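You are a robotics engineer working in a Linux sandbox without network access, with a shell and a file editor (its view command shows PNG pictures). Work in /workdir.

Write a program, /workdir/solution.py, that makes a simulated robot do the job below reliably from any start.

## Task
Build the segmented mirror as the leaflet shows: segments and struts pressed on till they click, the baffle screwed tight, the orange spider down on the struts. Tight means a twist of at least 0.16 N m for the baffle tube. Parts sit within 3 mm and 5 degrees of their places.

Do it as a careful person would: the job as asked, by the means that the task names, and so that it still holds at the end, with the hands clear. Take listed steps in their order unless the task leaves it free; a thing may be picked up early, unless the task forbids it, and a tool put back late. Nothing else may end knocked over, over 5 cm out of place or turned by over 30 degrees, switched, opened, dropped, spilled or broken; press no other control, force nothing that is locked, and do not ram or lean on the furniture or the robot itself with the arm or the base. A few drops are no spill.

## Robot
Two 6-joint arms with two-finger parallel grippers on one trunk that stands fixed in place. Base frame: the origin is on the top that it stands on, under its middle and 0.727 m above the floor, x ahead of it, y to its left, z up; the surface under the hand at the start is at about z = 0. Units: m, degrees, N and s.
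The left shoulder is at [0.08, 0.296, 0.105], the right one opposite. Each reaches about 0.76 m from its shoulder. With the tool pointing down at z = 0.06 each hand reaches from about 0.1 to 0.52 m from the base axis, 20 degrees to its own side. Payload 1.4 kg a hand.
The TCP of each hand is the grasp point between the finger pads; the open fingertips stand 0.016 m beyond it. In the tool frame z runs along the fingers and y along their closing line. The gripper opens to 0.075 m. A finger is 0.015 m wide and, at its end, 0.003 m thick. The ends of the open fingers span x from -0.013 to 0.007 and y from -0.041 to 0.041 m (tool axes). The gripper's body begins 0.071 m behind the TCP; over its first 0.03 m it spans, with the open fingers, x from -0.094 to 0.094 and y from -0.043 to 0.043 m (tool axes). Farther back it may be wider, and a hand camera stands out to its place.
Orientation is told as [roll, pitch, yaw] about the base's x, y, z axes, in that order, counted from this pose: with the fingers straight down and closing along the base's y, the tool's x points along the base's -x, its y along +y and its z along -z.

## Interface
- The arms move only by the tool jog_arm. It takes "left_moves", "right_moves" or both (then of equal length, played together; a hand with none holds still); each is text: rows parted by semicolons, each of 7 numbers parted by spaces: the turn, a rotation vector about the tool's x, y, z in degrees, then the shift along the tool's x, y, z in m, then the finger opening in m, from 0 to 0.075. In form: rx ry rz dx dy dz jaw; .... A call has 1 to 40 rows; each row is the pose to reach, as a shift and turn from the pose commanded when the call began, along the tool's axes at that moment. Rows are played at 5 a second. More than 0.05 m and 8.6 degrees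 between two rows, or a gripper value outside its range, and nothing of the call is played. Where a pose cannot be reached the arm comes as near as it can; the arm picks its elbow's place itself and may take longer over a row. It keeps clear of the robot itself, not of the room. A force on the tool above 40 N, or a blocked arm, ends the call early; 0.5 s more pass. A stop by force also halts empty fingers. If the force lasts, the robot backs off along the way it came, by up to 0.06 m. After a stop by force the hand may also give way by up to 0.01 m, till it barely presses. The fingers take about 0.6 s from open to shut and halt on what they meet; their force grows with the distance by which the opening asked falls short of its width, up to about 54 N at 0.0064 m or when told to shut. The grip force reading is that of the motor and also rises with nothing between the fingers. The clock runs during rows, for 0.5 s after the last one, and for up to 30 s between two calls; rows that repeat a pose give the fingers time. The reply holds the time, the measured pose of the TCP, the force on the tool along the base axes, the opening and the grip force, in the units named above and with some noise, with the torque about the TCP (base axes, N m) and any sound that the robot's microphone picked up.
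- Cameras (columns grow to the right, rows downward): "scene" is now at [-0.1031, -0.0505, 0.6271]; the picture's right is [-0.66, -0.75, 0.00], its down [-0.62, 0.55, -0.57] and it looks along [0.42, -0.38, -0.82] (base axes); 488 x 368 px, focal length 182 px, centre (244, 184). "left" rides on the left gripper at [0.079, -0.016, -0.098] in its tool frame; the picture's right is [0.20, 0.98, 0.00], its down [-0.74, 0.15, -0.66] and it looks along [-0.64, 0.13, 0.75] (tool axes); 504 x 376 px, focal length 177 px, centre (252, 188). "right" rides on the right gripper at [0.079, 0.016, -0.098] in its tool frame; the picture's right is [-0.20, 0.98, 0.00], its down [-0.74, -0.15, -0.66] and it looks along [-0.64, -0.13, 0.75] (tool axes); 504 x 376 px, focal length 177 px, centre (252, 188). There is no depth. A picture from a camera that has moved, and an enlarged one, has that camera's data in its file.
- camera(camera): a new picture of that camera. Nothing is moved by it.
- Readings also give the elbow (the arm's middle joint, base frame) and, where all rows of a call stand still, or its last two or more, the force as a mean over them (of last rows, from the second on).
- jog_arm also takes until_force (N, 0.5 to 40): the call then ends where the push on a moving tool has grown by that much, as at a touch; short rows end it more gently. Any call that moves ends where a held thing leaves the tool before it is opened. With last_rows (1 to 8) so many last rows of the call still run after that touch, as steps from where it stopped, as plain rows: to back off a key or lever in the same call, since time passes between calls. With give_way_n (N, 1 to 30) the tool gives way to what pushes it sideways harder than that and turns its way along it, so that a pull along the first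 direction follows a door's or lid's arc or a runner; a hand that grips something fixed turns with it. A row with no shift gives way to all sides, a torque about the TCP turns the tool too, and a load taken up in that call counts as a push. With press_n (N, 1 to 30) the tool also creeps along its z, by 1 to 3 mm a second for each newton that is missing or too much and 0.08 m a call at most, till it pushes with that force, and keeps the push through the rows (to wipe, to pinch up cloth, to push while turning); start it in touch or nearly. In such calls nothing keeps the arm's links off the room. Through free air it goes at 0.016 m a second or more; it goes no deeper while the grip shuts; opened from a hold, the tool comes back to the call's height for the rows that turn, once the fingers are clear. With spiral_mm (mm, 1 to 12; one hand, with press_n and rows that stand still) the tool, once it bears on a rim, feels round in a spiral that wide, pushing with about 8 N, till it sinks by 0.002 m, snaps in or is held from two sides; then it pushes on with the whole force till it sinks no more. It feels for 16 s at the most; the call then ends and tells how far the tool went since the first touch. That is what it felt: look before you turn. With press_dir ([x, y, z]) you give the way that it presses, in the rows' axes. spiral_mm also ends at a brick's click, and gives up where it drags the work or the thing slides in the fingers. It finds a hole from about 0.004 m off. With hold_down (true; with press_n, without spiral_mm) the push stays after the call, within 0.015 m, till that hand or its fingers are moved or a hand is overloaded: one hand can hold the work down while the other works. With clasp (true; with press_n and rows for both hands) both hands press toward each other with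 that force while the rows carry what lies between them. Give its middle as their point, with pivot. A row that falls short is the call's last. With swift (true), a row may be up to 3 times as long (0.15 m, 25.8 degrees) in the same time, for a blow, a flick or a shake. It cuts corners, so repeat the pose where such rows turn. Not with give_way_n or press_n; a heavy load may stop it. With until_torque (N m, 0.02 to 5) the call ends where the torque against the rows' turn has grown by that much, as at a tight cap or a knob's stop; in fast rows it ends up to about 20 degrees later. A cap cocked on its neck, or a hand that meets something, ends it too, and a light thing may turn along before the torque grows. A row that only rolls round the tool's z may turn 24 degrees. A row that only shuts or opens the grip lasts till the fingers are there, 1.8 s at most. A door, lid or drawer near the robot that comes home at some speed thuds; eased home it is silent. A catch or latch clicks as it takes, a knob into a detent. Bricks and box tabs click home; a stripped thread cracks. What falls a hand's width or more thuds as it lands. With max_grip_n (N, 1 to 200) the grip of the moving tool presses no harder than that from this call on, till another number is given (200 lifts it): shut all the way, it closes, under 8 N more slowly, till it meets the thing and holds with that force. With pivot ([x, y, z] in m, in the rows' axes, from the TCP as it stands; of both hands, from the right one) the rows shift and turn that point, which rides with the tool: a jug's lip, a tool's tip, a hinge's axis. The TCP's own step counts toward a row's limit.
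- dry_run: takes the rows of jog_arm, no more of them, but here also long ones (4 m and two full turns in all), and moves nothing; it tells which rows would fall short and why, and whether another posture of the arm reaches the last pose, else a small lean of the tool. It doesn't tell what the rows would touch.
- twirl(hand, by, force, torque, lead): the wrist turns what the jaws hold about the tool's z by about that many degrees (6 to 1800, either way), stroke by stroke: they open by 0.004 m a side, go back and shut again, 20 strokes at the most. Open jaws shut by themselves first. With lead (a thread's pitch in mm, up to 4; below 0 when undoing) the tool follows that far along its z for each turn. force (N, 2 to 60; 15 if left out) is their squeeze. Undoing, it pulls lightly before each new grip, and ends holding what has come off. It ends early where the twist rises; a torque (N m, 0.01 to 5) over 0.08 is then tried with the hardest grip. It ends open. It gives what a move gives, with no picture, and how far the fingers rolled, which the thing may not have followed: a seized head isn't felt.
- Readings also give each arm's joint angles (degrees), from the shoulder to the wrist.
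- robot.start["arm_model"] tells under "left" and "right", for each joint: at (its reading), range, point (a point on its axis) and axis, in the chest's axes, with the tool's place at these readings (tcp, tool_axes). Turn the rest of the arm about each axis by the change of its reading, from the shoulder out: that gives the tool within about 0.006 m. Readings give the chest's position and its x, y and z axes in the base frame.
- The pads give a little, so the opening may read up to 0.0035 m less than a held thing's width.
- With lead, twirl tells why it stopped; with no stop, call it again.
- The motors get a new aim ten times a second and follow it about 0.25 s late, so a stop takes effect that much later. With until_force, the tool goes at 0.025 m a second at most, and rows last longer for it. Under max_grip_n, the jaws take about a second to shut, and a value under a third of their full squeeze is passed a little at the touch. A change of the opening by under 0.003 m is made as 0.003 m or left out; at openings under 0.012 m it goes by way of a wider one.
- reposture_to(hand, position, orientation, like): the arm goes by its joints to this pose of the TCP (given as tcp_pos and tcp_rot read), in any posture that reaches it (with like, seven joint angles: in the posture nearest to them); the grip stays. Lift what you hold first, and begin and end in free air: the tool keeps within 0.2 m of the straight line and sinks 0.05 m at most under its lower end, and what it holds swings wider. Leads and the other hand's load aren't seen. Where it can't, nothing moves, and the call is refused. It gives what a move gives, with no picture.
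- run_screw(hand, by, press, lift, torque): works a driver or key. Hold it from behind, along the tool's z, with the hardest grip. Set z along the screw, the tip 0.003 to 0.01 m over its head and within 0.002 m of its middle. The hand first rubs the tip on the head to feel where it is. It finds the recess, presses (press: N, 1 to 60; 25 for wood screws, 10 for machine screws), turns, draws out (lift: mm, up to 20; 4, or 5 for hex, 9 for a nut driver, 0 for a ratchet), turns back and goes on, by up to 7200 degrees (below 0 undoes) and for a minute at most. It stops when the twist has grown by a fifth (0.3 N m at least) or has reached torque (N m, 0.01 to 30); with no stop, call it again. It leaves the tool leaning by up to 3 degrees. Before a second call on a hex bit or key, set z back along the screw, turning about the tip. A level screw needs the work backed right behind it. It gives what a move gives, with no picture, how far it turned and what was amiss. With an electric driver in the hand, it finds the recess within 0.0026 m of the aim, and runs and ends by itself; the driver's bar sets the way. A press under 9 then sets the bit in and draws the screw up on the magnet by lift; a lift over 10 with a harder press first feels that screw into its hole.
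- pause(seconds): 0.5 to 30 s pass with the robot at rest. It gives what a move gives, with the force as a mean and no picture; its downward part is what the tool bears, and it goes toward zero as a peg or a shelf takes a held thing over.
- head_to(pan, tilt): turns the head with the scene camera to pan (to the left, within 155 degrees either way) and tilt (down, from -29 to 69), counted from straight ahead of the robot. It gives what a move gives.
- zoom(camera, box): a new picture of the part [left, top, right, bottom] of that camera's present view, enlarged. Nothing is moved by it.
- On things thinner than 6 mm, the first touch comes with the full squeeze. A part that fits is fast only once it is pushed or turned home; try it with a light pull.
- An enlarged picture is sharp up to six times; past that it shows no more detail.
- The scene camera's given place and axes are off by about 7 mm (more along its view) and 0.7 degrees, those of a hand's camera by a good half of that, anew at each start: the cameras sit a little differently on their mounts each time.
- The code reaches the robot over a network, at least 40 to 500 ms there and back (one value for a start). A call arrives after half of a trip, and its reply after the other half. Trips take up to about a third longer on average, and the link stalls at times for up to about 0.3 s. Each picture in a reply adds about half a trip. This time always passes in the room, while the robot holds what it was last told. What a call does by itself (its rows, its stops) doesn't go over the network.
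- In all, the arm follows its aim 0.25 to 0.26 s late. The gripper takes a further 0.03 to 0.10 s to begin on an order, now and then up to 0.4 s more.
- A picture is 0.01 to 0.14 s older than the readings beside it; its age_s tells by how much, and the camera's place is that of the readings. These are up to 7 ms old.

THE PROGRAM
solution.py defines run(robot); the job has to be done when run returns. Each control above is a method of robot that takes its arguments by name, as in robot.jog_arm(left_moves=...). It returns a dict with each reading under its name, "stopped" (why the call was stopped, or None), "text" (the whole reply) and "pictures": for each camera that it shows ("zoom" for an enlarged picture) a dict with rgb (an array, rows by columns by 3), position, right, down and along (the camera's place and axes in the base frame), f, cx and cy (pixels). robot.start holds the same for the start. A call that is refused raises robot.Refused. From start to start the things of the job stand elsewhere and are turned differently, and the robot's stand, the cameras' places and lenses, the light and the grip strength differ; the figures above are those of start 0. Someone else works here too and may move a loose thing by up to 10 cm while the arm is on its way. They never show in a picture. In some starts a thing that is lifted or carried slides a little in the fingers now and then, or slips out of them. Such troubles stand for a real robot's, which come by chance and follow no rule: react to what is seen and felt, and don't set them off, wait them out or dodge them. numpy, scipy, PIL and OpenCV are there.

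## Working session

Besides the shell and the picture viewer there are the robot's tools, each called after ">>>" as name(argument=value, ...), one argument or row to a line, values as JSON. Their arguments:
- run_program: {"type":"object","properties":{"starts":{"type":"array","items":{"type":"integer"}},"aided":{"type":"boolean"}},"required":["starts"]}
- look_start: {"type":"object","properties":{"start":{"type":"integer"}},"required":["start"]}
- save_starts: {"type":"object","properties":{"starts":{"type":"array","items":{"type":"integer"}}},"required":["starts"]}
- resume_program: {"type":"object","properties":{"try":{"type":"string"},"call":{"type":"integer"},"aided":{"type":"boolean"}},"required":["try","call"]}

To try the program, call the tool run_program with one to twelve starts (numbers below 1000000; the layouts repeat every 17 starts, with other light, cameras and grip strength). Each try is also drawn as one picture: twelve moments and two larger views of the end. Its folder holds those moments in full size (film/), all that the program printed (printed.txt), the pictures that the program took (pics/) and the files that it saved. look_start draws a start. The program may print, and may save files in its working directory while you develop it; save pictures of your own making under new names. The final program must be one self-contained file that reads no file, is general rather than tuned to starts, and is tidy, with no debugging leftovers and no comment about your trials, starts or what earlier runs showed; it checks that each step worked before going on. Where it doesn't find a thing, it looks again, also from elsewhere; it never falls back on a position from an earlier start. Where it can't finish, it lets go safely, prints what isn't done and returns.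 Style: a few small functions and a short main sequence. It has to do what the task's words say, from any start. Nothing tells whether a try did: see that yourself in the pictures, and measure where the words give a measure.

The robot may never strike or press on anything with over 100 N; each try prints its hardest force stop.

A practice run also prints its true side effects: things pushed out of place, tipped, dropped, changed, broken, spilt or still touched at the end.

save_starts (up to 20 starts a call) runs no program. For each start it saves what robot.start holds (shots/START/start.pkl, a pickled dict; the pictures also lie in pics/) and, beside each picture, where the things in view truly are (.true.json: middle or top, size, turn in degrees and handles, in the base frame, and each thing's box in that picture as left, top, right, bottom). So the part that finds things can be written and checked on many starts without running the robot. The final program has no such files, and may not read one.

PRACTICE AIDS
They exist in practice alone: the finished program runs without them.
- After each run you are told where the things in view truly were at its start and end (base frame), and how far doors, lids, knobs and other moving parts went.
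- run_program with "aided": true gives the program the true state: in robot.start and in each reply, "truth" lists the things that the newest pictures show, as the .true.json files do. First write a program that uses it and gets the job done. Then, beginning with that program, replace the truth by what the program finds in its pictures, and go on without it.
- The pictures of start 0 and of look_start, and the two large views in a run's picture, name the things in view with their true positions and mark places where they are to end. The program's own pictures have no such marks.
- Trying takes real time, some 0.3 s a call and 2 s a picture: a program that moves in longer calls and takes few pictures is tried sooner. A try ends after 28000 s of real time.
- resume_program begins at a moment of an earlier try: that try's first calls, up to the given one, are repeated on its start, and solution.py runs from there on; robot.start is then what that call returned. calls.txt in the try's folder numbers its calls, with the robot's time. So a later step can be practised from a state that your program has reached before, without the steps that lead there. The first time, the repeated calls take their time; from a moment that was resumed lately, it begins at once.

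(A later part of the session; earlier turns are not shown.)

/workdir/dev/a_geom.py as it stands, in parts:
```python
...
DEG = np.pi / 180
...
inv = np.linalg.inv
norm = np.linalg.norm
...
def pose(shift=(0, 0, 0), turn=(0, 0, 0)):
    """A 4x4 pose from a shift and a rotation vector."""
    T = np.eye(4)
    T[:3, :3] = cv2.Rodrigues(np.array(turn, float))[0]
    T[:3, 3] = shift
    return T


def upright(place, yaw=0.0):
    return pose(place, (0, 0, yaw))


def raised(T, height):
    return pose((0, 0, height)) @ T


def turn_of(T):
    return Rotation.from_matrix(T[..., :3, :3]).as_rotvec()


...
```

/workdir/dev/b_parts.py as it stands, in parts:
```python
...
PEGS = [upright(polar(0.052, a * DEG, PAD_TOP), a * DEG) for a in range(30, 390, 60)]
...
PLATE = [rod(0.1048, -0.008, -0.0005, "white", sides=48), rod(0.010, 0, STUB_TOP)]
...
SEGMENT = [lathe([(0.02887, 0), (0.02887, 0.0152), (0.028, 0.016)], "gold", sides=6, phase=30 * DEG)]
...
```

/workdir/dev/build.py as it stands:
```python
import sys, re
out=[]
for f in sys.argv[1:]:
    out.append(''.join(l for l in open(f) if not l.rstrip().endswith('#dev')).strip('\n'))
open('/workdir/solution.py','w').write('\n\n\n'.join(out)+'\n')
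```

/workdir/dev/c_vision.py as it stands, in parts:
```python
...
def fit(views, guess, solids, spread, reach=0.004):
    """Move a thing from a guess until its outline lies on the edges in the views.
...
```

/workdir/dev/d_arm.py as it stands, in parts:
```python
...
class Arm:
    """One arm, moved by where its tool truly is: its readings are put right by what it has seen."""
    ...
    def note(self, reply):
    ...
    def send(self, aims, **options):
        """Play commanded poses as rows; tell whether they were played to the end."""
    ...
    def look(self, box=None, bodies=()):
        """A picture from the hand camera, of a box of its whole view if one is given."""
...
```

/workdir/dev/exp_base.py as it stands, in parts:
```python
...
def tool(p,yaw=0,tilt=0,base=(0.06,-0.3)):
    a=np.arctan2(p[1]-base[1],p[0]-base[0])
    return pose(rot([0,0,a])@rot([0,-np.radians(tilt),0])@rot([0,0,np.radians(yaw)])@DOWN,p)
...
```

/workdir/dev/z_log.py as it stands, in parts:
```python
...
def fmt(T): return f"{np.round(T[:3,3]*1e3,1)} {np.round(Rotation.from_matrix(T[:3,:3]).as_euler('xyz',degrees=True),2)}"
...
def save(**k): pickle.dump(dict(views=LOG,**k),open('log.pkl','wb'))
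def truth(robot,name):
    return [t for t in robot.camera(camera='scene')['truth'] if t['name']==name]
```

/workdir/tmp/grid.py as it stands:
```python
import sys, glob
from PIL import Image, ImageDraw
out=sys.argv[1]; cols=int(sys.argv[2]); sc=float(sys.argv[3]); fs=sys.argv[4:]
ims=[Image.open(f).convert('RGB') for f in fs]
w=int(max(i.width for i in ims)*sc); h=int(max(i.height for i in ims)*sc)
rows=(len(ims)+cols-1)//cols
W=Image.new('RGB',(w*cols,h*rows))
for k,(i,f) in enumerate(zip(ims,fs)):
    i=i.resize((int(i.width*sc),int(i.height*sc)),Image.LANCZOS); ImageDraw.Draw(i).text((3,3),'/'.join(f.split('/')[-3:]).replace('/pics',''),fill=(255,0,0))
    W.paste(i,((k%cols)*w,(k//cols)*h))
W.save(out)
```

```bash
cd /workdir && cat dev/d_arm.py dev/z_log.py tmp/e.py dev/dbg.py
```

```text
from c_vision import *  #dev
from b_parts import *  #dev


# ---------------------------------------------------------------- the arm

OPEN = 0.075
JOINTS = [0, 1, 3, 4, 5, 6]
POINTING_DOWN = pose(turn=(0, np.pi, 0))


class Trouble(Exception):
    """A step did not work out."""


def finger_level(height, jaw, side):
    """The corners of a finger's cross-section at a height above its tip."""
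    thick = np.interp(height, [0, 0.027, 0.076], [0.0029, 0.007, 0.0259])
    return [(x, side * (jaw / 2 + y), 0.014 - height)
            for x in (0.0055 + 0.031 * height, -0.0068 - 0.86 * height)
            for y in (0.043 * height - 0.0002, thick)]


def hand_solids(jaw, colour=None):
    pieces = [(0, 0.027, colour), (0.027, 0.055, colour), (0.055, 0.082, None)]
    fingers = [Solid(finger_level(a, jaw, side) + finger_level(b, jaw, side), c)
               for side in (1, -1) for a, b, c in pieces]
    return fingers + [block((-0.094, 0.012), (-0.055, 0.055), (-0.17, -0.06))]


def chain_of_balls(a, b, radius, count):
    return [(*p, radius) for p in np.linspace(a, b, count)]


def hand_balls(jaw, camera):
    """Balls (x, y, z, radius) that fill the hand, in the tool's axes."""
    balls = chain_of_balls((-0.044, 0, -0.11), (-0.044, 0, -0.17), 0.033, 3)
    balls += chain_of_balls((-0.02, camera[1], -0.11), camera + (0, 0, -0.008), 0.009, 7)
    balls += [(*(camera + (0.005, 0, -0.006)), 0.019)]
    for y in (-0.036, -0.012, 0.012, 0.036):
        balls += chain_of_balls((-0.078, y, -0.082), (-0.004, y, -0.082), 0.018, 5)
    for side, height in itertools.product((1, -1), (0.002, 0.01, 0.019, 0.03, 0.043, 0.057, 0.072)):
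        corners = np.array(finger_level(height, jaw, side))
        radius = abs(corners[1, 1] - corners[0, 1]) / 2 + 0.0005
        front, back = corners[:2].mean(0) - (radius / 2, 0, 0), corners[2:].mean(0) + (radius, 0, 0)
        balls += chain_of_balls(front, back, radius, 3 + int(height / 0.015))
    return np.array(balls)


class Chain:
    """The kinematics of one arm, for many postures at once."""

    def __init__(self, start, side):
        model, chest = start["arm_model"][side], np.array(start["chest position"])
        self.rest, self.limits = np.radians(model["at"])[JOINTS], np.radians(model["range"])[JOINTS]
        self.points, axes = np.array(model["point"])[JOINTS] + chest, np.array(model["axis"])[JOINTS]
        self.axes = axes / norm(axes, axis=1)[:, None]
        self.home = pose(model["tcp"] + chest, Rotation.from_matrix(model["tool_axes"]).inv().as_rotvec())
        self.base = self.points[0] * (1, 1, 0)

    def frames(self, q):
        """The tool's poses, and the joints' points and axes."""
        q = np.atleast_2d(q)
        R, shift, points, axes = np.tile(np.eye(3), (len(q), 1, 1)), np.zeros((len(q), 3)), [], []
        for point, axis, angle in zip(self.points, self.axes, (q - self.rest).T[:, :, None, None]):
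            points.append(R @ point + shift)
            axes.append(R @ axis)
            K = np.cross(np.eye(3), axis)
            R = R @ (np.eye(3) + np.sin(angle) * K + (1 - np.cos(angle)) * K @ K)
            shift = points[-1] - R @ point
        T = np.tile(np.eye(4), (len(q), 1, 1))
        T[:, :3, :3], T[:, :3, 3] = R, shift
        return T @ self.home, np.stack(points, 1), np.stack(axes, 1)

    def solve(self, goals, seed=None):
        """Postures for the poses, and whether each pose is reached."""
        goals = np.reshape(goals, (-1, 4, 4))
        q = np.tile(np.radians([0, 15, 100, 45, 90, 0]) if seed is None else seed, (len(goals), 1))
        if seed is None:
            wrist = goals[:, :3] @ (-0.044, 0, -0.17, 1) - self.base
            way = np.arctan2(wrist[:, 1], wrist[:, 0]) - bearing(self.points[2 + 1] - self.base)
            q[:, 0] = self.rest[0] + way * self.axes[0, 2]
        for _ in range(30):
            T, points, axes = self.frames(q)
            miss = np.c_[goals[:, :3, 3] - T[:, :3, 3], 0.1 * turn_of(goals @ inv(T))]
            if abs(miss).max() < 1e-6:
                break
            slope = np.concatenate([np.cross(axes, T[:, None, :3, 3] - points), 0.1 * axes], 2)
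            step = np.linalg.solve(slope @ slope.swapaxes(1, 2) + 1e-5 * np.eye(6), slope @ miss[..., None])
            q = q + step[..., 0] / np.maximum(1, abs(step).max(1) / 0.5)
        return q, norm(miss, axis=1) < 2e-4

    def burden(self, q):
        """The torque of the arm's own weight on each joint."""
        _, points, axes = self.frames(q)
        load = np.zeros(points.shape[:2])
        for joint, mass, centre in ((1, 1.4, points[:, 1:3].mean(1)), (2, 1.0, points[:, 2:4].mean(1)),
                                    (3, 0.5, points[:, 4]), (5, 0.9, points[:, 5] - 0.03 * axes[:, 5] * self.axes[5, 2])):
            moment = np.cross(centre[:, None] - points[:, :joint + 1], -9.8 * mass * UP)
            load[:, :joint + 1] += (moment * axes[:, :joint + 1]).sum(2)
        return load


class Arm:
    """One arm, moved by where its tool truly is: its readings are put right by what it has seen."""

    def __init__(self, robot, side):
        self.robot, self.side, self.chain = robot, side, Chain(robot.start, side)
        self.error, self.sightings = np.zeros(18), []
        self.q, self.jaw = self.chain.rest, OPEN
        self.note(robot.start)
        self.aim = self.read
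        self.told_mount = self.mount = inv(self.read) @ told_camera(robot.start["pictures"][side])

    def note(self, reply):
        self.reply = reply
        turn = Rotation.from_euler("xyz", reply[self.side + "_tcp_rot"], degrees=True).as_rotvec()
        self.read = pose(reply[self.side + "_tcp_pos"], turn) @ POINTING_DOWN
        self.width = reply[self.side + "_gripper_width"]
        self.force = np.array(reply[self.side + "_contact_force"])
        self.take_posture(self.read, np.radians(reply[self.side + "_joint angles"])[JOINTS])
        return reply

    def take_posture(self, read, seed):
        self.read_q = self.chain.solve(read, seed)[0][0]
        self.q = self.read_q + self.offsets(self.read_q)[0]
        self.tool = self.chain.frames(self.q)[0][0]

    def offsets(self, q, error=None):
        """How far the joints truly stand from their readings."""
        error = self.error if error is None else error
        return error[:6] + error[6:12] * self.chain.burden(q)

    def motor_angles(self, q):
        return q - self.offsets(q - self.offsets(q))

    def reaches(self, goals, seed=None):
        """Postures for the poses, and whether each lies well within the joints' ranges."""
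        q, ok = self.chain.solve(goals, seed)
        room = abs(self.motor_angles(q) - self.chain.limits.mean(1)) - np.ptp(self.chain.limits, axis=1) / 2
        return q, ok & (room.max(1) < -2 * DEG) & (q[:, 2] > 22 * DEG)

    def calibrate(self, plate):
        """Fit the joints' errors and the backplate's pose to all sightings of the backplate."""
        q, seen = (np.array(column) for column in zip(*self.sightings))
        doubt = np.r_[np.array([0.7, 1.5, 1.5, 3, 3, 3, 0.1, 0.15, 0.2, 0.5, 0.5, 0.1]) * DEG,
                      [0.001] * 3, [0.4 * DEG] * 3]

        def misfit(x):
            error = x[:18] * doubt
            cameras = self.chain.frames(q + self.offsets(q, error))[0] @ pose(error[12:15], error[15:]) @ self.mount
            miss = inv(placed(x)) @ cameras @ seen
            return np.r_[miss[:, :3, 3].ravel() / 0.0007, turn_of(miss).ravel() / (0.25 * DEG), x[:18]]

        placed = lambda x: upright(np.r_[plate[:2, 3] + 0.01 * x[18:20], PLATE_TOP], yaw_of(plate) + 0.01 * x[20])
        x = least_squares(misfit, np.r_[self.error / doubt, 0, 0, 0], loss="soft_l1", f_scale=3, max_nfev=12).x
        self.error = x[:18] * doubt
        self.take_posture(self.read, self.read_q)
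        return placed(x)

    def camera(self):
        return self.tool @ pose(self.error[12:15], self.error[15:]) @ self.mount

    def send(self, aims, **options):
        """Play commanded poses as rows; tell whether they were played to the end."""
        for first in range(0, len(aims), 40):
            part = aims[first:first + 40]
            rows = [np.r_[turn_of(T) / DEG, T[:3, 3], self.jaw] for T in inv(self.aim) @ part]
            text = ";".join(" ".join(f"{value:.5f}" for value in row) for row in rows)
            reply = self.note(self.robot.jog_arm(**{self.side + "_moves": text}, **options))
            short = bool(reply["stopped"]) or "out of reach" in reply["text"]
            lag = inv(part[-1]) @ self.read
            lost = short or "press_n" in options or norm(lag[:3, 3]) > 0.007 or norm(turn_of(lag)) > 2 * DEG
            self.aim = self.read if lost else part[-1]
            if short:
                return False
        return True

    def follow(self, postures, pace=1.0):
        """Go through the postures, starting and stopping gently."""
        line = np.vstack([np.linspace(a, b, 25) for a, b in zip([self.q, *postures], postures)])
        T = self.chain.frames(line)[0]
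        hops = inv(T[:-1]) @ T[1:]
        effort = np.maximum(norm(hops[:, :3, 3], axis=1) / 0.03, norm(turn_of(hops), axis=1) / (6 * DEG))
        run = np.r_[0, np.cumsum(effort / pace + 1e-9)]
        count = int(run[-1]) + 3
        speeds = np.minimum(np.minimum(np.arange(count) + 1, np.arange(count, 0, -1)), 3)
        marks = np.cumsum(np.r_[speeds, 0]) / speeds.sum() * run[-1]
        q = np.array([np.interp(marks, run, joint) for joint in line.T]).T
        return self.send(self.chain.frames(self.motor_angles(q))[0])

    def line(self, goal, count=6):
        """Postures along the straight way to a pose."""
        hop = inv(self.tool) @ goal
        shares = np.arange(1, count + 1) / count
        return self.chain.solve([self.tool @ pose(s * hop[:3, 3], s * turn_of(hop)) for s in shares], self.q)[0]

    def shift(self, goal, pace=0.5):
        return self.follow(self.line(goal), pace)

    def settle(self, goal, point=(0, 0, 0), within=0.0005):
        """Work off the joints' friction until a point that rides with the tool is where it should be."""
        for _ in range(8):
            miss = inv(self.tool) @ goal
            shift, turn = apply(miss, point) - point, turn_of(miss)
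            if norm(shift) < within and norm(turn) < 0.5 * DEG:
                break
            turn = turn * (norm(turn) > 0.35 * DEG)
            step = pose(point + shift, turn) @ pose(np.negative(point))
            self.send([self.aim @ step] * 2)

    def grip(self, jaw, **options):
        self.jaw = jaw
        return self.send([self.aim] * 3, **options)

    def look(self, box=None, bodies=()):
        """A picture from the hand camera, of a box of its whole view if one is given."""
        if box is None:
            picture = self.robot.camera(camera=self.side)["pictures"][self.side]
        else:
            picture = self.robot.zoom(camera=self.side, box=box)["pictures"]["zoom"]
        self.take_posture(told_camera(picture) @ inv(self.told_mount), self.read_q)
        return View(picture, self.camera(), [(self.tool, hand_solids(self.width)), *bodies])


def grasp_pose(tip, heading, tilt=0.0):
    """The tool's pose with the middle of its fingertips at a point, leaning out along a heading."""
    return upright(tip, heading) @ pose(turn=(0, -tilt, 0)) @ POINTING_DOWN @ pose((0.0006, 0, -0.014))
import pickle, sys, time
LOG=[]
def fmt(T): return f"{np.round(T[:3,3]*1e3,1)} {np.round(Rotation.from_matrix(T[:3,:3]).as_euler('xyz',degrees=True),2)}"
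np.set_printoptions(suppress=True,linewidth=200)
_note=Arm.note
def note(self,reply):
    r=_note(self,reply)
    extra=[l for l in r['text'].split('\n') if not l.startswith(('left_','right_','chest','head','clock')) and 'joints allow' not in l]
    if VERB or extra: print('   .',r['clock'],'tool',fmt(self.tool@POINTING_DOWN),'F',self.force,'w',self.width,r[self.side+'_finger_force'],extra)
    return r
Arm.note=note; VERB=True
_look=Arm.look
def look(self,*a,**k):
    v=_look(self,*a,**k); LOG.append(dict(rgb=v.rgb.astype('u1'),f=v.f,centre=v.centre,camera=v.camera,tool=self.tool,read_q=self.read_q,width=self.width,clock=self.reply['clock'])); return v
Arm.look=look
def save(**k): pickle.dump(dict(views=LOG,**k),open('log.pkl','wb'))
def truth(robot,name):
    return [t for t in robot.camera(camera='scene')['truth'] if t['name']==name]
def calib(a,plate):
    h=bearing(plate[:3,3]-a.chain.base)
    a.follow(a.reaches(grasp_pose(a.chain.base+polar(0.22,h,0.13),h,10*DEG))[0])
    for i,(back,z,yaw,tilt) in enumerate([(0.01,0.075,0,0),(0,0.075,70,0),(0,0.075,-70,0),(-0.02,0.1,0,30),(0.07,0.06,0,0)]):
        a.follow(a.reaches(grasp_pose(plate[:3,3]*(1,1,0)-polar(back,h,-z),h+yaw*DEG,tilt*DEG))[0])
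        if i==0:
            v=a.look([168,120,336,246]); v.bodies=[]; v.camera=a.mount; F=hand_solids(a.width,'dark')
            s,T=max((slide(v,pose((0,0,dz)),F,0.012,0.0015,band=0.001) for dz in np.arange(-0.012,0.013,0.003)),key=lambda b:b[0])
            f=fit([v],T,F,[.004]*3+[1e-5]*3,0.002); print('fingers',s,fmt(f.pose),f.share); a.mount=inv(f.pose)@a.mount
        v=a.look()
        s,T=max((slide(v,raised(plate,dz),PLATE,0.024 if i==0 else 0.012,0.002,np.arange(-6,7,3)*DEG) for dz in (-0.012,0,0.012)),key=lambda b:b[0])
        f=fit([v],T,PLATE,[.01]*3+[.05]*3,0.006); f=fit([v],f.pose,PLATE,[.01]*3+[.05]*3,0.002); print('plate',s,fmt(f.pose),f.share,f.count)
        a.sightings.append((a.read_q,inv(v.camera)@f.pose)); plate=a.calibrate(plate); print(fmt(plate),np.round(a.error[:12]/DEG,2),a.error[12:]*1e3)
    return plate
def run(robot):
    a=Arm(robot,'right')
    plate=calib(a,upright((0.34,-0.182,PLATE_TOP),45.4*DEG))
    seg=upright((0.219,0.014,0),-151*DEG); h=bearing(seg[:3,3]-a.chain.base)
    head=lambda seg: h+wrapped(yaw_of(seg)+30*DEG-h,60*DEG)
    G=lambda seg: grasp_pose(seg[:3,3]+(0,0,0.006),head(seg))
    a.follow(a.reaches(raised(G(seg),0.06))[0]); a.shift(raised(G(seg),0.025))
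    v=a.look([126,40,378,228]); s,T=slide(v,seg,SEGMENT,0.016,0.002); f=fit([v],T,SEGMENT,[.01,.01,.005,.005,.005,.1]); print('seg',s,fmt(f.pose),f.share); seg=f.pose
    a.grip(0.064); a.shift(G(seg)); a.settle(G(seg))
    v=a.look([126,60,378,248]); f=fit([v],seg,SEGMENT,[.003]*3+[.03]*3); print('seg',fmt(f.pose),f.share,fmt(inv(a.tool)@f.pose))
    a.grip(0)
    v=a.look([126,60,378,248]); f=fit([v],seg,SEGMENT,[.003]*3+[.03]*3); print('seg',fmt(f.pose),f.share,fmt(inv(a.tool)@f.pose)); H=inv(a.tool)@f.pose
    a.shift(raised(a.tool,0.06))
    v=a.look([126,60,378,248]); f=fit([v],a.tool@H,SEGMENT,[.003]*3+[.03]*3); H=inv(a.tool)@f.pose; print('held',f.share,fmt(H))
    peg=PEGS[1]
    opts=[peg@upright((0,0,0),k*60*DEG) for k in range(6)]
    h=bearing(plate[:3,3]-a.chain.base)
    opts=[o for o in opts if abs((inv(peg)@o@inv(H))[0,1])>0.9]
    seat=min(opts,key=lambda o:abs(wrapped(yaw_of(plate@o@inv(H)@POINTING_DOWN)-h)))
    a.follow(a.reaches(raised(plate@seat@inv(H),0.03))[0])
    for up in (0.014,0.014):
        v=a.look([84,0,420,251]); f=fit([v],a.tool@H,SEGMENT,[.003]*3+[.03]*3,0.002); H=inv(a.tool)@f.pose; print('held',f.share,fmt(H)); v.bodies.append((f.pose,SEGMENT))
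        f=fit([v],plate,PLATE,[.003]*3+[.005]*3); print('plate',fmt(f.pose),f.share,f.count); P=f.pose; print(' rel',fmt(inv(P@seat)@a.tool@H))
        goal=raised(P@seat@inv(H),up); a.shift(goal); a.settle(goal,H[:3,3])
    for k in range(10):
        a.send([raised(a.aim,-0.002)]*2); print(' rel',fmt(inv(P@seat)@a.tool@H))
        if k in (3,5): a.look([84,0,420,251])
    a.send([a.aim]*15,press_n=25); print(' rel',fmt(inv(P@seat)@a.tool@H))
    v=a.look([84,0,420,251])
    a.grip(0.058); a.shift(raised(a.tool,0.04)); v=a.look([84,0,420,251])
    P=fit([v],plate,PLATE,[.003]*3+[.005]*3).pose; f=fit([v],P@seat,SEGMENT,[.003]*3+[.03]*3); print('final',fmt(inv(P@seat)@f.pose),f.share)
    print(truth(robot,'mirror segment'))
    save(error=a.error,mount=a.mount,plate=plate)
import json, pickle, glob
from c_vision import *
def loadpic(fn,camera=None):
    p=json.load(open(fn.replace('.png','.json'))); p['rgb']=cv2.imread(fn)[...,::-1].copy(); return View(p,told_camera(p) if camera is None else camera)
def draw(v,bodies,sc=2,crop=None,all=False):
    im=cv2.resize(v.rgb.astype('u1'),None,fx=sc,fy=sc,interpolation=cv2.INTER_CUBIC)
    for k,(T,S) in enumerate(bodies):
        P=np.vstack([silhouette(v,T,s,4)[0] for s in S]) if all else outline(v,T,S)[0]
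        for u in v.pixels(apply(T,P)):
            if np.all(np.abs(u)<3000): cv2.circle(im,tuple(np.round(((u+.5)*sc-.5)*16).astype(int)),14,[(255,0,0),(0,255,0),(255,0,255),(0,255,255)][k%4],-1,cv2.LINE_AA,4)
    return im
def sheet(ims,fn='tmp/a.png',cols=2):
    h=max(i.shape[0] for i in ims); w=max(i.shape[1] for i in ims); rows=(len(ims)+cols-1)//cols
    W=np.zeros((h*rows,w*cols,3),'u1')
    for k,i in enumerate(ims): W[k//cols*h:k//cols*h+i.shape[0],k%cols*w:k%cols*w+i.shape[1]]=i
    cv2.imwrite(fn,W[...,::-1])
def fmt(T): return f"{np.round(T[:3,3]*1e3,1)} {np.round(Rotation.from_matrix(T[:3,:3]).as_euler('xyz',degrees=True),2)}"
```

>>> run_program(
  starts=[1],
  aided=true,
)

```text
start 1: the program ran to its end; ended at 76 s after 56 calls; force stops 0; side effects: none; picture: runs/006_start1/film.png
truly, at the start (base frame, m): secondary mirror spider middle [0.429, -0.556, 0.014], turned 114.0 degrees; mirror segment middle [0.282, -0.052, 0.008], turned -124.0 degrees; mirror segment middle [0.219, 0.014, 0.008], turned -151.0 degrees; mirror segment middle [0.2, -0.321, 0.008], turned 29.0 degrees; mirror segment middle [0.149, -0.048, 0.008], turned 2.0 degrees; mirror segment middle [-0.042, -0.1, 0.008], turned -137.0 degrees; mirror segment middle [0.139, -0.179, 0.008], turned -74.0 degrees; baffle tube middle [0.279, -0.395, 0.028], turned 179.0 degrees; carbon strut middle [0.442, -0.329, 0.069], turned -45.0 degrees; carbon strut middle [0.477, -0.364, 0.069], turned -45.0 degrees; carbon strut middle [0.513, -0.4, 0.069], turned -45.0 degrees; leaflet middle [0.542, -0.062, 0.133], turned -53.0 degrees
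truly, at the end (base frame, m): mirror segment middle [0.282, -0.052, 0.008], turned -124.0 degrees; mirror segment middle [0.298, -0.147, 0.045], turned -166.0 degrees; mirror segment middle [0.2, -0.321, 0.008], turned 29.0 degrees; mirror segment middle [0.149, -0.048, 0.008], turned 2.0 degrees; mirror segment middle [-0.042, -0.1, 0.008], turned -137.0 degrees; mirror segment middle [0.139, -0.179, 0.008], turned -74.0 degrees; carbon strut middle [0.442, -0.329, 0.069], turned -45.0 degrees; carbon strut middle [0.477, -0.364, 0.069], turned -45.0 degrees; leaflet middle [0.542, -0.062, 0.133], turned -53.0 degrees
495 60.3 []
 rel [ 1.1  0.3 12.3] [ 0.12 -0.48 -0.  ]
   . 58.7 tool [ 311.9 -147.9   63.6] [ 0.89  0.78 45.65] F [ 1.4  0.9 -0.3] w 0.0495 60.3 []
 rel [ 1.8  0.2 10.8] [ 0.11 -0.48 -0.  ]
   . 59.8 tool [ 312.6 -148.6   61.7] [ 0.89  0.79 45.55] F [-2.  -0.6 -0.9] w 0.0495 60.1 []
 rel [1.4 1.1 8.9] [ 0.12 -0.48 -0.1 ]
   . 60.9 tool [ 313.2 -148.    60.5] [ 0.89  0.59 45.55] F [-1.  -0.5  1.2] w 0.0495 60.4 []
 rel [0.6 0.7 7.8] [ 0.02 -0.31 -0.1 ]
   . 62.3 tool [ 312.7 -148.6   57.9] [ 0.89  0.69 45.55] F [3.6 2.7 2.8] w 0.0495 59.6 []
 rel [1.3 1.1 5.1] [ 0.07 -0.39 -0.1 ]
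   . 63.4 tool [ 312.6 -148.4   57.6] [ 0.89  0.59 45.55] F [2.8 2.5 7.4] w 0.0495 59.7 []
 rel [1.3 0.9 4.9] [ 0.02 -0.31 -0.1 ]
   . 64.7 tool [ 312.3 -148.    57.3] [ 0.89  0.49 45.65] F [ 3.7  2.6 11.8] w 0.0495 59.9 []
 rel [1.5 0.4 4.5] [-0.03 -0.22  0.  ]
   . 65.8 tool [ 312.3 -148.2   57. ] [ 0.79  0.39 45.55] F [ 3.2  2.6 14.7] w 0.0495 60.3 []
 rel [1.5 0.6 4.2] [-0.   -0.09 -0.09]
   . 66.9 tool [ 312.5 -148.8   56.6] [ 0.79  0.39 45.55] F [ 2.9  3.6 19.2] w 0.0495 60.0 []
 rel [1.4 1.3 3.8] [ 0.   -0.08 -0.09]
   . 68.0 tool [ 312.1 -148.9   56.1] [ 0.89  0.59 45.55] F [ 1.3  2.7 22.7] w 0.0495 59.9 []
 rel [1.9 1.2 3.4] [ 0.02 -0.31 -0.1 ]
   . 71.7 tool [ 310.9 -149.9   55.1] [ 0.89  0.78 45.54] F [ 1.8  4.  24.1] w 0.0495 60.1 []
 rel [3.4 1.9 2.3] [ 0.12 -0.48 -0.1 ]
   . 73.5 tool [ 311.8 -149.3   46.9] [ 0.99  0.88 45.44] F [-1.3 -0.5  0.9] w 0.0584 0.0 []
   . 75.3 tool [ 313.7 -148.7   84.8] [ 0.89  0.69 45.45] F [-0.1  0.3 -2.4] w 0.0584 0.0 []
final [ 2.  -2.8  0.5] [-0.28  0.38 -0.54] 0.6363636363636364
[{'name': 'mirror segment', 'centre': [0.282, -0.052, 0.008], 'size': [0.05, 0.058, 0.016], 'yaw': -124.0, 'tilt': 0, 'foot_top_z': [0.0, 0.016]}, {'name': 'mirror segment', 'centre': [0.298, -0.147, 0.045], 'size': [0.05, 0.058, 0.016], 'yaw': -166.0, 'tilt': 21, 'foot_top_z': [0.027, 0.063]}, {'name': 'mirror segment', 'centre': [0.2, -0.321, 0.008], 'size': [0.05, 0.058, 0.016], 'yaw': 29.0, 'tilt': 0, 'foot_top_z': [0.0, 0.016]}, {'name': 'mirror segment', 'centre': [0.149, -0.048, 0.008], 'size': [0.05, 0.058, 0.016], 'yaw': 2.0, 'tilt': 0, 'foot_top_z': [0.0, 0.016]}, {'name': 'mirror segment', 'centre': [-0.042, -0.1, 0.008], 'size': [0.05, 0.058, 0.016], 'yaw': -137.0, 'tilt': 0, 'foot_top_z': [0.0, 0.016]}, {'name': 'mirror segment', 'centre':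 [0.139, -0.179, 0.008], 'size': [0.05, 0.058, 0.016], 'yaw': -74.0, 'tilt': 0, 'foot_top_z': [0.0, 0.016]}]
```

```bash
cd /workdir && cat runs/006_start1/printed.txt | cut -c1-220 | head -100; ls runs/006_start1/pics
```

```text
   . 0.0 tool [ 158.6 -540.3  131.9] [-0.6  0.3 -0.4] F [ 0.3 -0.4  1.2] w 0.075 0.1 []
   . 3.8 tool [ 259.3 -216.   142.9] [ 0.2 -9.6 22.9] F [2.1 0.1 2. ] w 0.075 0.0 []
   . 5.9 tool [ 326.6 -186.4   90.2] [ 0.   0.4 22.9] F [-4.5 -1.5 -0.7] w 0.075 0.1 []
fingers 0.7735538053189213 [ 4.4 -0.8 -5.6] [ 0.  0. -0.] 0.7931034482758621
plate 0.8580479848376025 [ 339.3 -189.2   29.5] [ 1.03  2.19 44.97] 0.936026936026936 278
[ 351.5 -184.6   28. ] [ 0.    0.   44.95] [-0.    0.08 -0.06 -2.39  0.13 -0.   -0.    0.01 -0.01 -0.01  0.   -0.  ] [ 0.00189909  0.000093    0.05275467  0.03954371 -0.62759353 -0.00031904]
   . 10.7 tool [ 351.4 -184.3   88.5] [-0.18 -0.04 92.39] F [ 2.7  0.6 -0.4] w 0.075 0.1 []
plate 0.9591804503747128 [ 350.5 -183.1   28.4] [ 0.37 -0.05 45.17] 0.935374149659864 275
[ 349.7 -185.1   28. ] [ 0.    0.   44.55] [-0.   -0.13  0.31 -2.71  0.27  0.51 -0.   -0.02  0.02  0.    0.    0.  ] [ 0.63812985  0.13430465  0.08593071 -1.01831689  3.15163614 -0.12915108]
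   . 17.4 tool [ 349.2 -184.9   88.2] [  0.01  -0.09 -46.68] F [1.1 0.5 0.7] w 0.075 0.1 []
plate 0.9672616768923052 [ 349.6 -185.1   26.8] [-0.15  0.24 44.41] 0.9628378378378378 285
[ 350.1 -184.4   28. ] [ 0.    0.   44.66] [-0.   -0.18  0.2  -2.73  0.16  0.37 -0.   -0.01  0.02 -0.   -0.   -0.  ] [ 0.63168135  0.206293    0.07400669 -1.20871446  5.20687846 -0.32657474]
   . 21.8 tool [ 361.1 -180.   111.1] [  0.2  -29.64  22.1 ] F [4.3 0.8 0.7] w 0.075 0.1 []
plate 0.9881074545307752 [ 350.6 -182.8   27.4] [ 0.21 -0.22 44.7 ] 0.9741379310344828 226
[ 351.2 -183.8   28. ] [ 0.    0.   45.38] [-0.   -0.09 -0.07 -2.73  0.13 -0.32  0.    0.01  0.02  0.23  0.   -0.  ] [ 0.73452377  0.51536109 -0.04841235 -1.46338628  5.37842328 -1.18808925]
   . 24.6 tool [ 286.3 -212.2   73.9] [ 0.11 -0.22 22.91] F [-3.2 -0.7 -0.4] w 0.075 0.1 []
plate 0.9817795101404648 [ 350.2 -184.    27.9] [-0.03  0.18 45.39] 0.9692307692307692 189
[ 350.7 -184.    28. ] [ 0.    0.   45.33] [-0.   -0.41 -0.12 -2.75  0.12 -0.27 -0.    0.04  0.05  0.29  0.   -0.  ] [ 0.58927511  0.45045588  0.04270466 -1.51504772  5.05484645 -1.03829933]
   . 28.2 tool [220.2  13.5  80.1] [ 0.14 -0.12 59.17] F [-2.6 -4.  -1.2] w 0.075 0.1 []
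   . 30.1 tool [218.6  12.   45.8] [ 0.15 -0.12 59.17] F [ 0.3 -0.2  1.8] w 0.075 0.0 []
seg 0.9663885228430505 [231.1  16.3   1.3] [  -0.01   -0.04 -150.41] 0.96
   . 31.9 tool [218.6  11.6  45.7] [ 0.15 -0.12 59.17] F [0.4 1.  1.1] w 0.0639 0.0 []
   . 33.6 tool [229.7  15.1  22.8] [ 0.19 -0.01 59.27] F [-0.9 -1.2  1.5] w 0.0639 0.0 []
   . 34.6 tool [231.   15.1  20.2] [-0.13  0.09 59.57] F [-0.7 -1.4  0.5] w 0.0639 0.1 []
   . 35.7 tool [230.9  17.5  21.7] [-0.13 -0.21 59.77] F [-1.8 -4.7 -0.7] w 0.0639 0.1 []
   . 36.8 tool [231.   16.   20.9] [-0.13 -0.01 59.77] F [1.3 3.1 0.1] w 0.0639 0.1 []
seg [230.7  16.2   2.2] [  -0.02   -0.04 -150.37] 0.9586776859504132 [ 0.4  0.4 19. ] [179.81   0.22  30.07]
   . 38.6 tool [231.4  15.7  20.8] [-0.04 -0.01 59.77] F [-0.3  0.   0.6] w 0.0495 60.3 []
seg [231.3  15.7   2. ] [   0.19    0.02 -150.4 ] 0.963963963963964 [ 0.3  0.2 19. ] [-179.9     0.1    30.13]
   . 41.2 tool [232.8  16.2  78.5] [-0.04 -0.11 59.77] F [-0.6 -0.9 -2.7] w 0.0495 60.0 []
held 0.963963963963964 [ 0.1  0.1 19.3] [-179.66    0.57   30.33]
   . 44.2 tool [ 313.4 -149.    80.9] [-0.2  -0.6  45.46] F [3.7 2.7 0. ] w 0.0495 59.8 []
held 0.8795180722891566 [-0.2  0.  19.8] [-179.82    0.29   30.38]
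plate [ 351.1 -184.2   29. ] [ 0.18  0.03 45.25] 0.9545454545454546 273
 rel [ 0.7  0.7 28.4] [ 0.16  0.52 -0.18]
   . 46.0 tool [ 313.6 -148.2   68.8] [ 0.   -0.51 45.36] F [ 0.8 -0.2  0.5] w 0.0495 60.1 []
   . 47.1 tool [ 314.1 -148.3   65.7] [ 0.19 -0.   45.65] F [-2.6 -1.6 -2. ] w 0.0495 59.8 []
   . 48.2 tool [ 314.5 -147.2   66.2] [ 0.19 -0.   45.75] F [-2.5 -0.6 -0.6] w 0.0495 60.0 []
   . 49.3 tool [ 314.5 -147.4   66.3] [ 0.19 -0.   45.75] F [ 1.1  1.8 -0.5] w 0.0495 60.2 []
   . 50.4 tool [ 314.8 -147.8   66.4] [ 0.19 -0.   45.65] F [ 2.5  3.3 -1.2] w 0.0495 60.8 []
   . 51.4 tool [ 313.9 -147.7   67.1] [ 0.19  0.1  45.85] F [ 2.4  2.1 -1.5] w 0.0495 60.0 []
held 0.9397590361445783 [-0.  -0.  19.6] [-179.6    -0.45   30.28]
plate [ 350.2 -183.7   29. ] [ 0.17  0.13 45.36] 0.9405204460966543 253
 rel [-0.6  0.7 14.3] [0.39 0.6  0.16]
   . 53.2 tool [ 313.7 -147.8   66.4] [ 0.39  0.09 45.65] F [ 2.   0.6 -0.3] w 0.0495 59.7 []
   . 54.3 tool [ 314.1 -146.8   66.6] [ 0.89  0.39 45.65] F [1.6 1.3 0.8] w 0.0495 60.0 []
   . 55.4 tool [ 314.  -147.    66.5] [ 0.79  0.49 45.65] F [ 1.1  0.2 -0.2] w 0.0495 60.0 []
   . 56.5 tool [ 313.9 -147.1   66.7] [ 0.79  0.49 45.65] F [ 1.7  1.6 -0.5] w 0.0495 60.5 []
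   . 57.6 tool [ 312.7 -147.8   65.1] [ 0.89  0.79 45.65] F [ 2.1  1.4 -0.3] w 0.0495 60.3 []
 rel [ 1.1  0.3 12.3] [ 0.12 -0.48 -0.  ]
   . 58.7 tool [ 311.9 -147.9   63.6] [ 0.89  0.78 45.65] F [ 1.4  0.9 -0.3] w 0.0495 60.3 []
 rel [ 1.8  0.2 10.8] [ 0.11 -0.48 -0.  ]
   . 59.8 tool [ 312.6 -148.6   61.7] [ 0.89  0.79 45.55] F [-2.  -0.6 -0.9] w 0.0495 60.1 []
 rel [1.4 1.1 8.9] [ 0.12 -0.48 -0.1 ]
   . 60.9 tool [ 313.2 -148.    60.5] [ 0.89  0.59 45.55] F [-1.  -0.5  1.2] w 0.0495 60.4 []
 rel [0.6 0.7 7.8] [ 0.02 -0.31 -0.1 ]
   . 62.3 tool [ 312.7 -148.6   57.9] [ 0.89  0.69 45.55] F [3.6 2.7 2.8] w 0.0495 59.6 []
 rel [1.3 1.1 5.1] [ 0.07 -0.39 -0.1 ]
   . 63.4 tool [ 312.6 -148.4   57.6] [ 0.89  0.59 45.55] F [2.8 2.5 7.4] w 0.0495 59.7 []
 rel [1.3 0.9 4.9] [ 0.02 -0.31 -0.1 ]
   . 64.7 tool [ 312.3 -148.    57.3] [ 0.89  0.49 45.65] F [ 3.7  2.6 11.8] w 0.0495 59.9 []
 rel [1.5 0.4 4.5] [-0.03 -0.22  0.  ]
   . 65.8 tool [ 312.3 -148.2   57. ] [ 0.79  0.39 45.55] F [ 3.2  2.6 14.7] w 0.0495 60.3 []
 rel [1.5 0.6 4.2] [-0.   -0.09 -0.09]
   . 66.9 tool [ 312.5 -148.8   56.6] [ 0.79  0.39 45.55] F [ 2.9  3.6 19.2] w 0.0495 60.0 []
 rel [1.4 1.3 3.8] [ 0.   -0.08 -0.09]
   . 68.0 tool [ 312.1 -148.9   56.1] [ 0.89  0.59 45.55] F [ 1.3  2.7 22.7] w 0.0495 59.9 []
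 rel [1.9 1.2 3.4] [ 0.02 -0.31 -0.1 ]
   . 71.7 tool [ 310.9 -149.9   55.1] [ 0.89  0.78 45.54] F [ 1.8  4.  24.1] w 0.0495 60.1 []
 rel [3.4 1.9 2.3] [ 0.12 -0.48 -0.1 ]
   . 73.5 tool [ 311.8 -149.3   46.9] [ 0.99  0.88 45.44] F [-1.3 -0.5  0.9] w 0.0584 0.0 []
   . 75.3 tool [ 313.7 -148.7   84.8] [ 0.89  0.69 45.45] F [-0.1  0.3 -2.4] w 0.0584 0.0 []
final [ 2.  -2.8  0.5] [-0.28  0.38 -0.54] 0.6363636363636364
[{'name': 'mirror segment', 'centre': [0.282, -0.052, 0.008], 'size': [0.05, 0.058, 0.016], 'yaw': -124.0, 'tilt': 0, 'foot_top_z': [0.0, 0.016]}, {'name': 'mirror segment', 'centre': [0.298, -0.147, 0.045], 'size': [0.0
000_left.json
000_left.png
000_right.json
000_right.png
000_scene.json
000_scene.png
004_zoom.json
004_zoom.png
005_right.json
005_right.png
007_right.json
007_right.png
010_right.json
010_right.png
012_right.json
012_right.png
015_right.json
015_right.png
019_zoom.json
019_zoom.png
026_zoom.json
026_zoom.png
028_zoom.json
028_zoom.png
031_zoom.json
031_zoom.png
033_zoom.json
033_zoom.png
041_zoom.json
041_zoom.png
052_zoom.json
052_zoom.png
055_zoom.json
055_zoom.png
063_zoom.json
063_zoom.png
066_zoom.json
066_zoom.png
067_scene.json
067_scene.png
```

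```bash
cd /workdir && python3 tmp/grid.py tmp/a.png 3 1 runs/006_start1/pics/0{26,33,41,52,55,63,66}_zoom.png runs/006_start1/pics/067_scene.png && cat runs/006_start1/calls.txt | tail -22 | cut -c1-300
```

```text
35 53.2 s jog_arm
36 54.3 s jog_arm
37 55.4 s jog_arm
38 56.5 s jog_arm
39 57.6 s jog_arm
40 58.7 s jog_arm
41 59.8 s jog_arm
42 60.9 s jog_arm
43 61.1 s zoom
44 62.3 s jog_arm
45 63.4 s jog_arm
46 63.5 s zoom
47 64.7 s jog_arm
48 65.8 s jog_arm
49 66.9 s jog_arm
50 68.0 s jog_arm
51 71.7 s jog_arm
52 71.9 s zoom
53 73.5 s jog_arm
54 75.3 s jog_arm
55 75.5 s zoom
56 75.8 s camera
```

View /workdir/tmp/a.png

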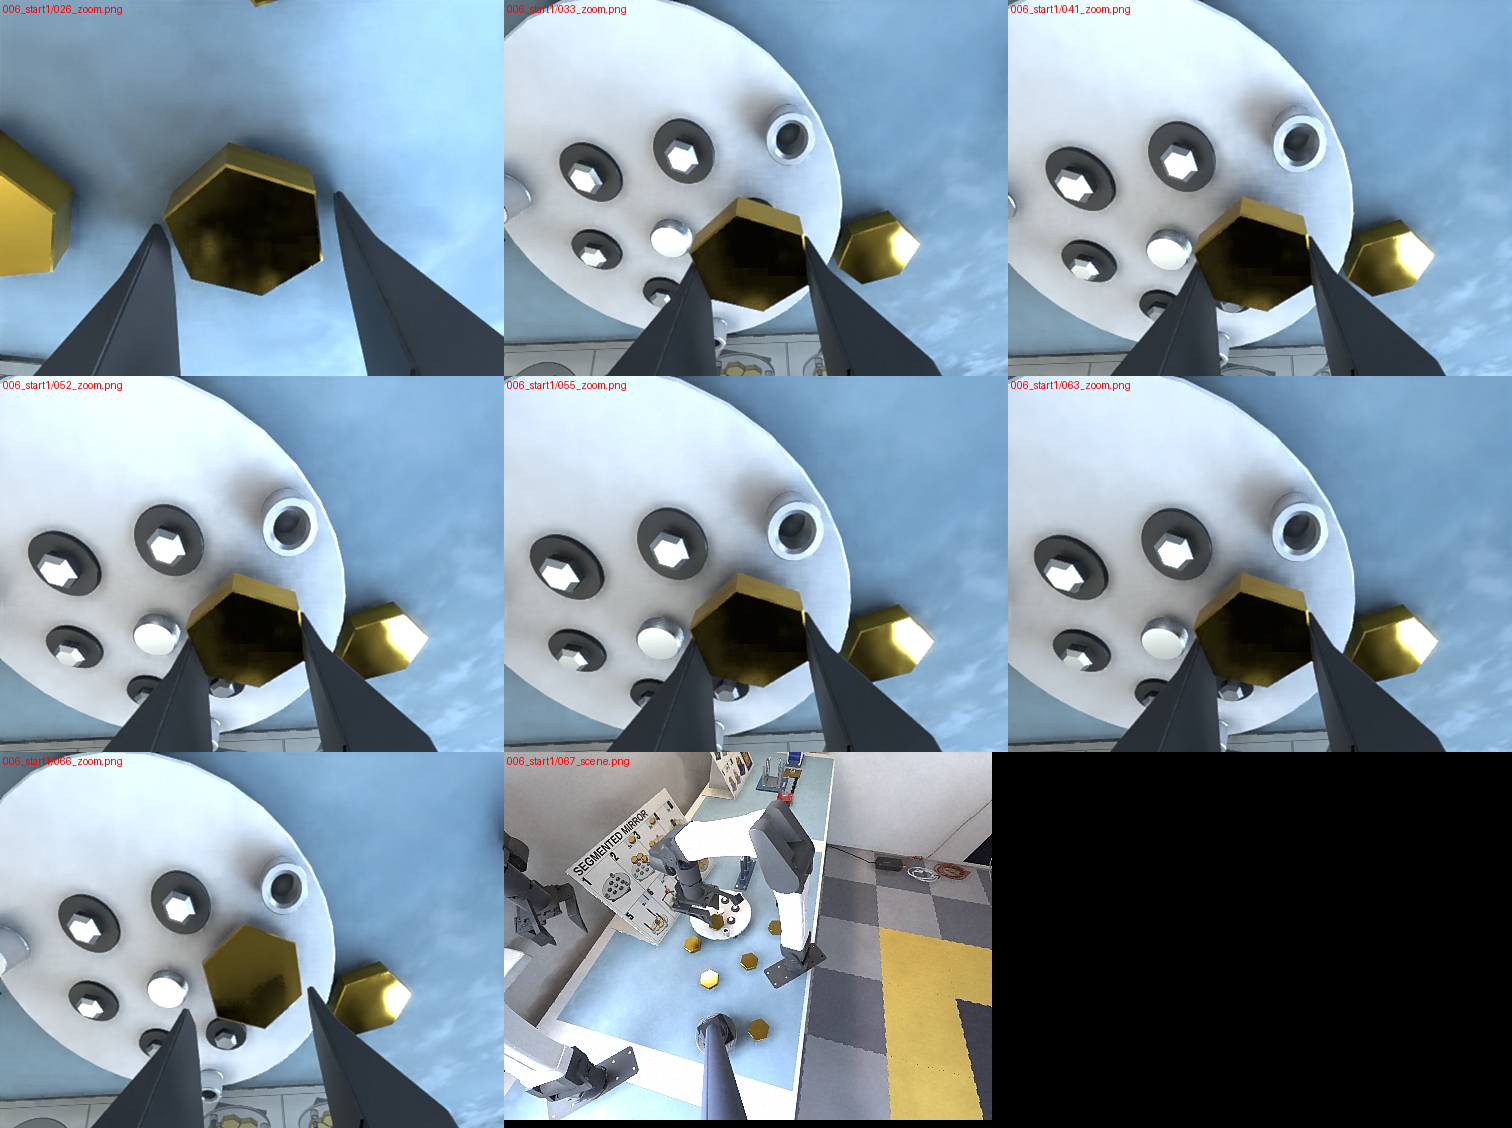

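```bash
cd /workdir && ls runs/004_start1/pics runs/005_start1/pics | grep png | tr '\n' ' '; python3 - <<'E'
import cv2,numpy as np
a=cv2.imread('runs/006_start1/pics/052_zoom.png')[120:300,10:230]
b=cv2.imread('runs/006_start1/pics/066_zoom.png')[110:350,150:330]
a=cv2.resize(a,None,fx=4,fy=4,interpolation=cv2.INTER_CUBIC); b=cv2.resize(b,None,fx=3,fy=3,interpolation=cv2.INTER_CUBIC)
cv2.imwrite('tmp/a.png',np.hstack([a,b]))
E
```

```text
000_left.png 000_right.png 000_scene.png 000_left.png 000_right.png 000_scene.png 005_scene.png 006_zoom.png 007_zoom.png 010_scene.png 011_zoom.png 012_zoom.png 014_zoom.png 021_right.png 022_zoom.png 024_right.png 025_zoom.png 027_right.png 029_zoom.png 031_right.png 032_zoom.png 
```

View /workdir/tmp/a.png

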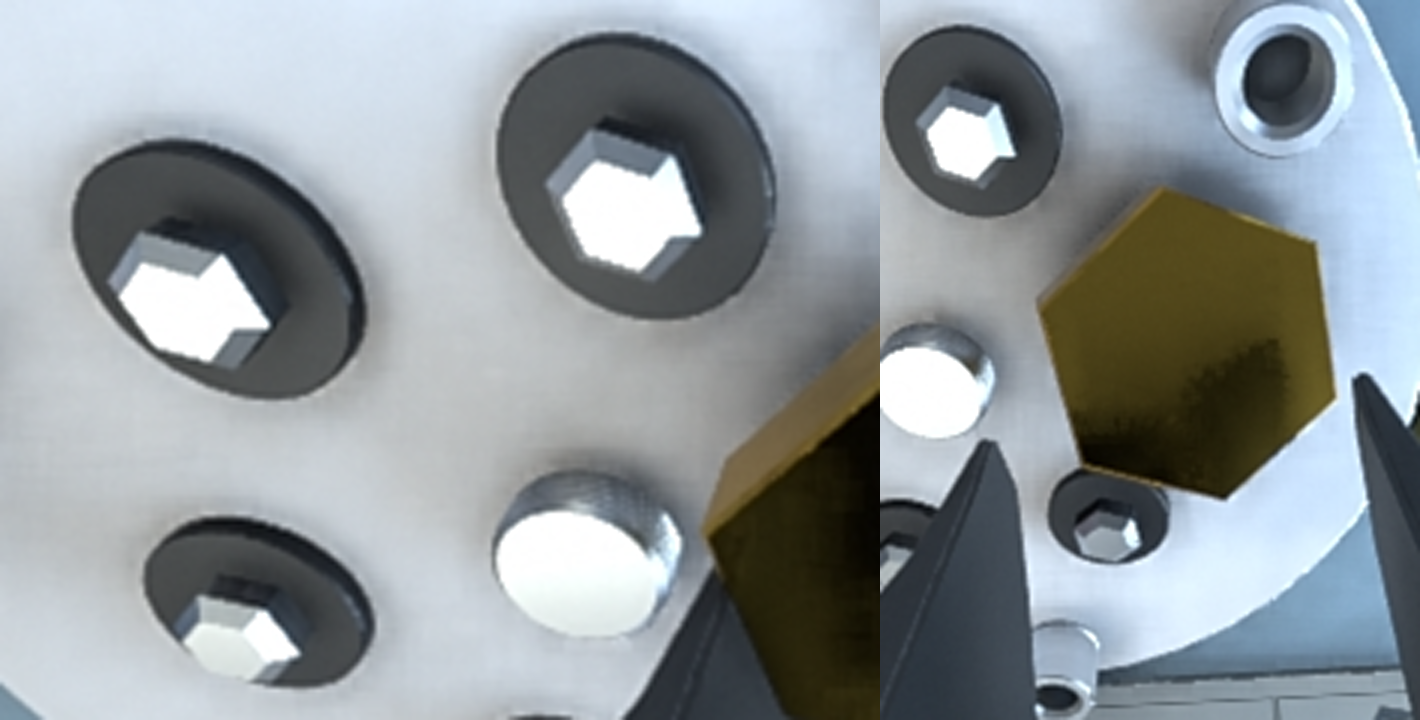

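```bash
cd /workdir && cat > tmp/e.py <<'E'
def restore(robot,run,start,side='right'):
    L=pickle.load(open(f'/workdir/runs/{run}/log.pkl','rb')); S=pickle.load(open(f'/workdir/shots/{start}/start.pkl','rb'))
    now=robot.start; print(now.keys())
    class R: pass
    r=R(); r.start=S; a=Arm(r,side); a.robot=robot; a.error=L['error']; a.mount=L['mount']; a.note(robot.pause(seconds=0.5)); a.aim=a.read; a.jaw=0
    return a,L['plate']
def run(robot):
    a,plate=restore(robot,'006_start1',1)
    H=pose((0,0,0.0196))@pose(turn=(np.pi,0,0))@upright((0,0,0),-30.28*DEG)
    v=a.look([84,0,420,251]); f=fit([v],a.tool@H,SEGMENT,[.003]*3+[.03]*3,0.002); H=inv(a.tool)@f.pose; print('held',f.share,fmt(H)); v.bodies.append((f.pose,SEGMENT))
    P=fit([v],plate,PLATE,[.003]*3+[.005]*3).pose
    seat=min([PEGS[1]@upright((0,0,0),k*60*DEG) for k in range(6)],key=lambda o:norm(turn_of(inv(P@o)@f.pose)))
    rel=lambda: print(' rel',fmt(inv(P@seat)@a.tool@H))
    rel()
    a.send([raised(a.aim,-0.002)]*2); rel()
    a.send([a.aim]*15,press_n=25,spiral_mm=4); rel(); print(a.reply['text'])
    v=a.look([84,0,420,251]); f=fit([v],a.tool@H,SEGMENT,[.003]*3+[.03]*3,0.002); v.bodies.append((f.pose,SEGMENT)); P2=fit([v],plate,PLATE,[.003]*3+[.005]*3).pose; print('seen',fmt(inv(P2@seat)@f.pose),fmt(inv(a.tool)@f.pose))
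    a.note(robot.pause(seconds=1)); 
    a.send([a.aim]*3); rel()
    print(truth(robot,'mirror segment')[1])
    for k in range(4):
        a.send([raised(a.aim,0.003)]*2); rel()
    print(truth(robot,'mirror segment')[1])
    save(error=a.error,mount=a.mount,plate=plate)
E
cat > dev/mk.sh <<'E'
cd /workdir && python3 dev/build.py dev/a_geom.py dev/b_parts.py dev/c_vision.py dev/d_arm.py dev/z_log.py ${1:-tmp/e.py}
E
sh dev/mk.sh
```

```text
(no output)
```

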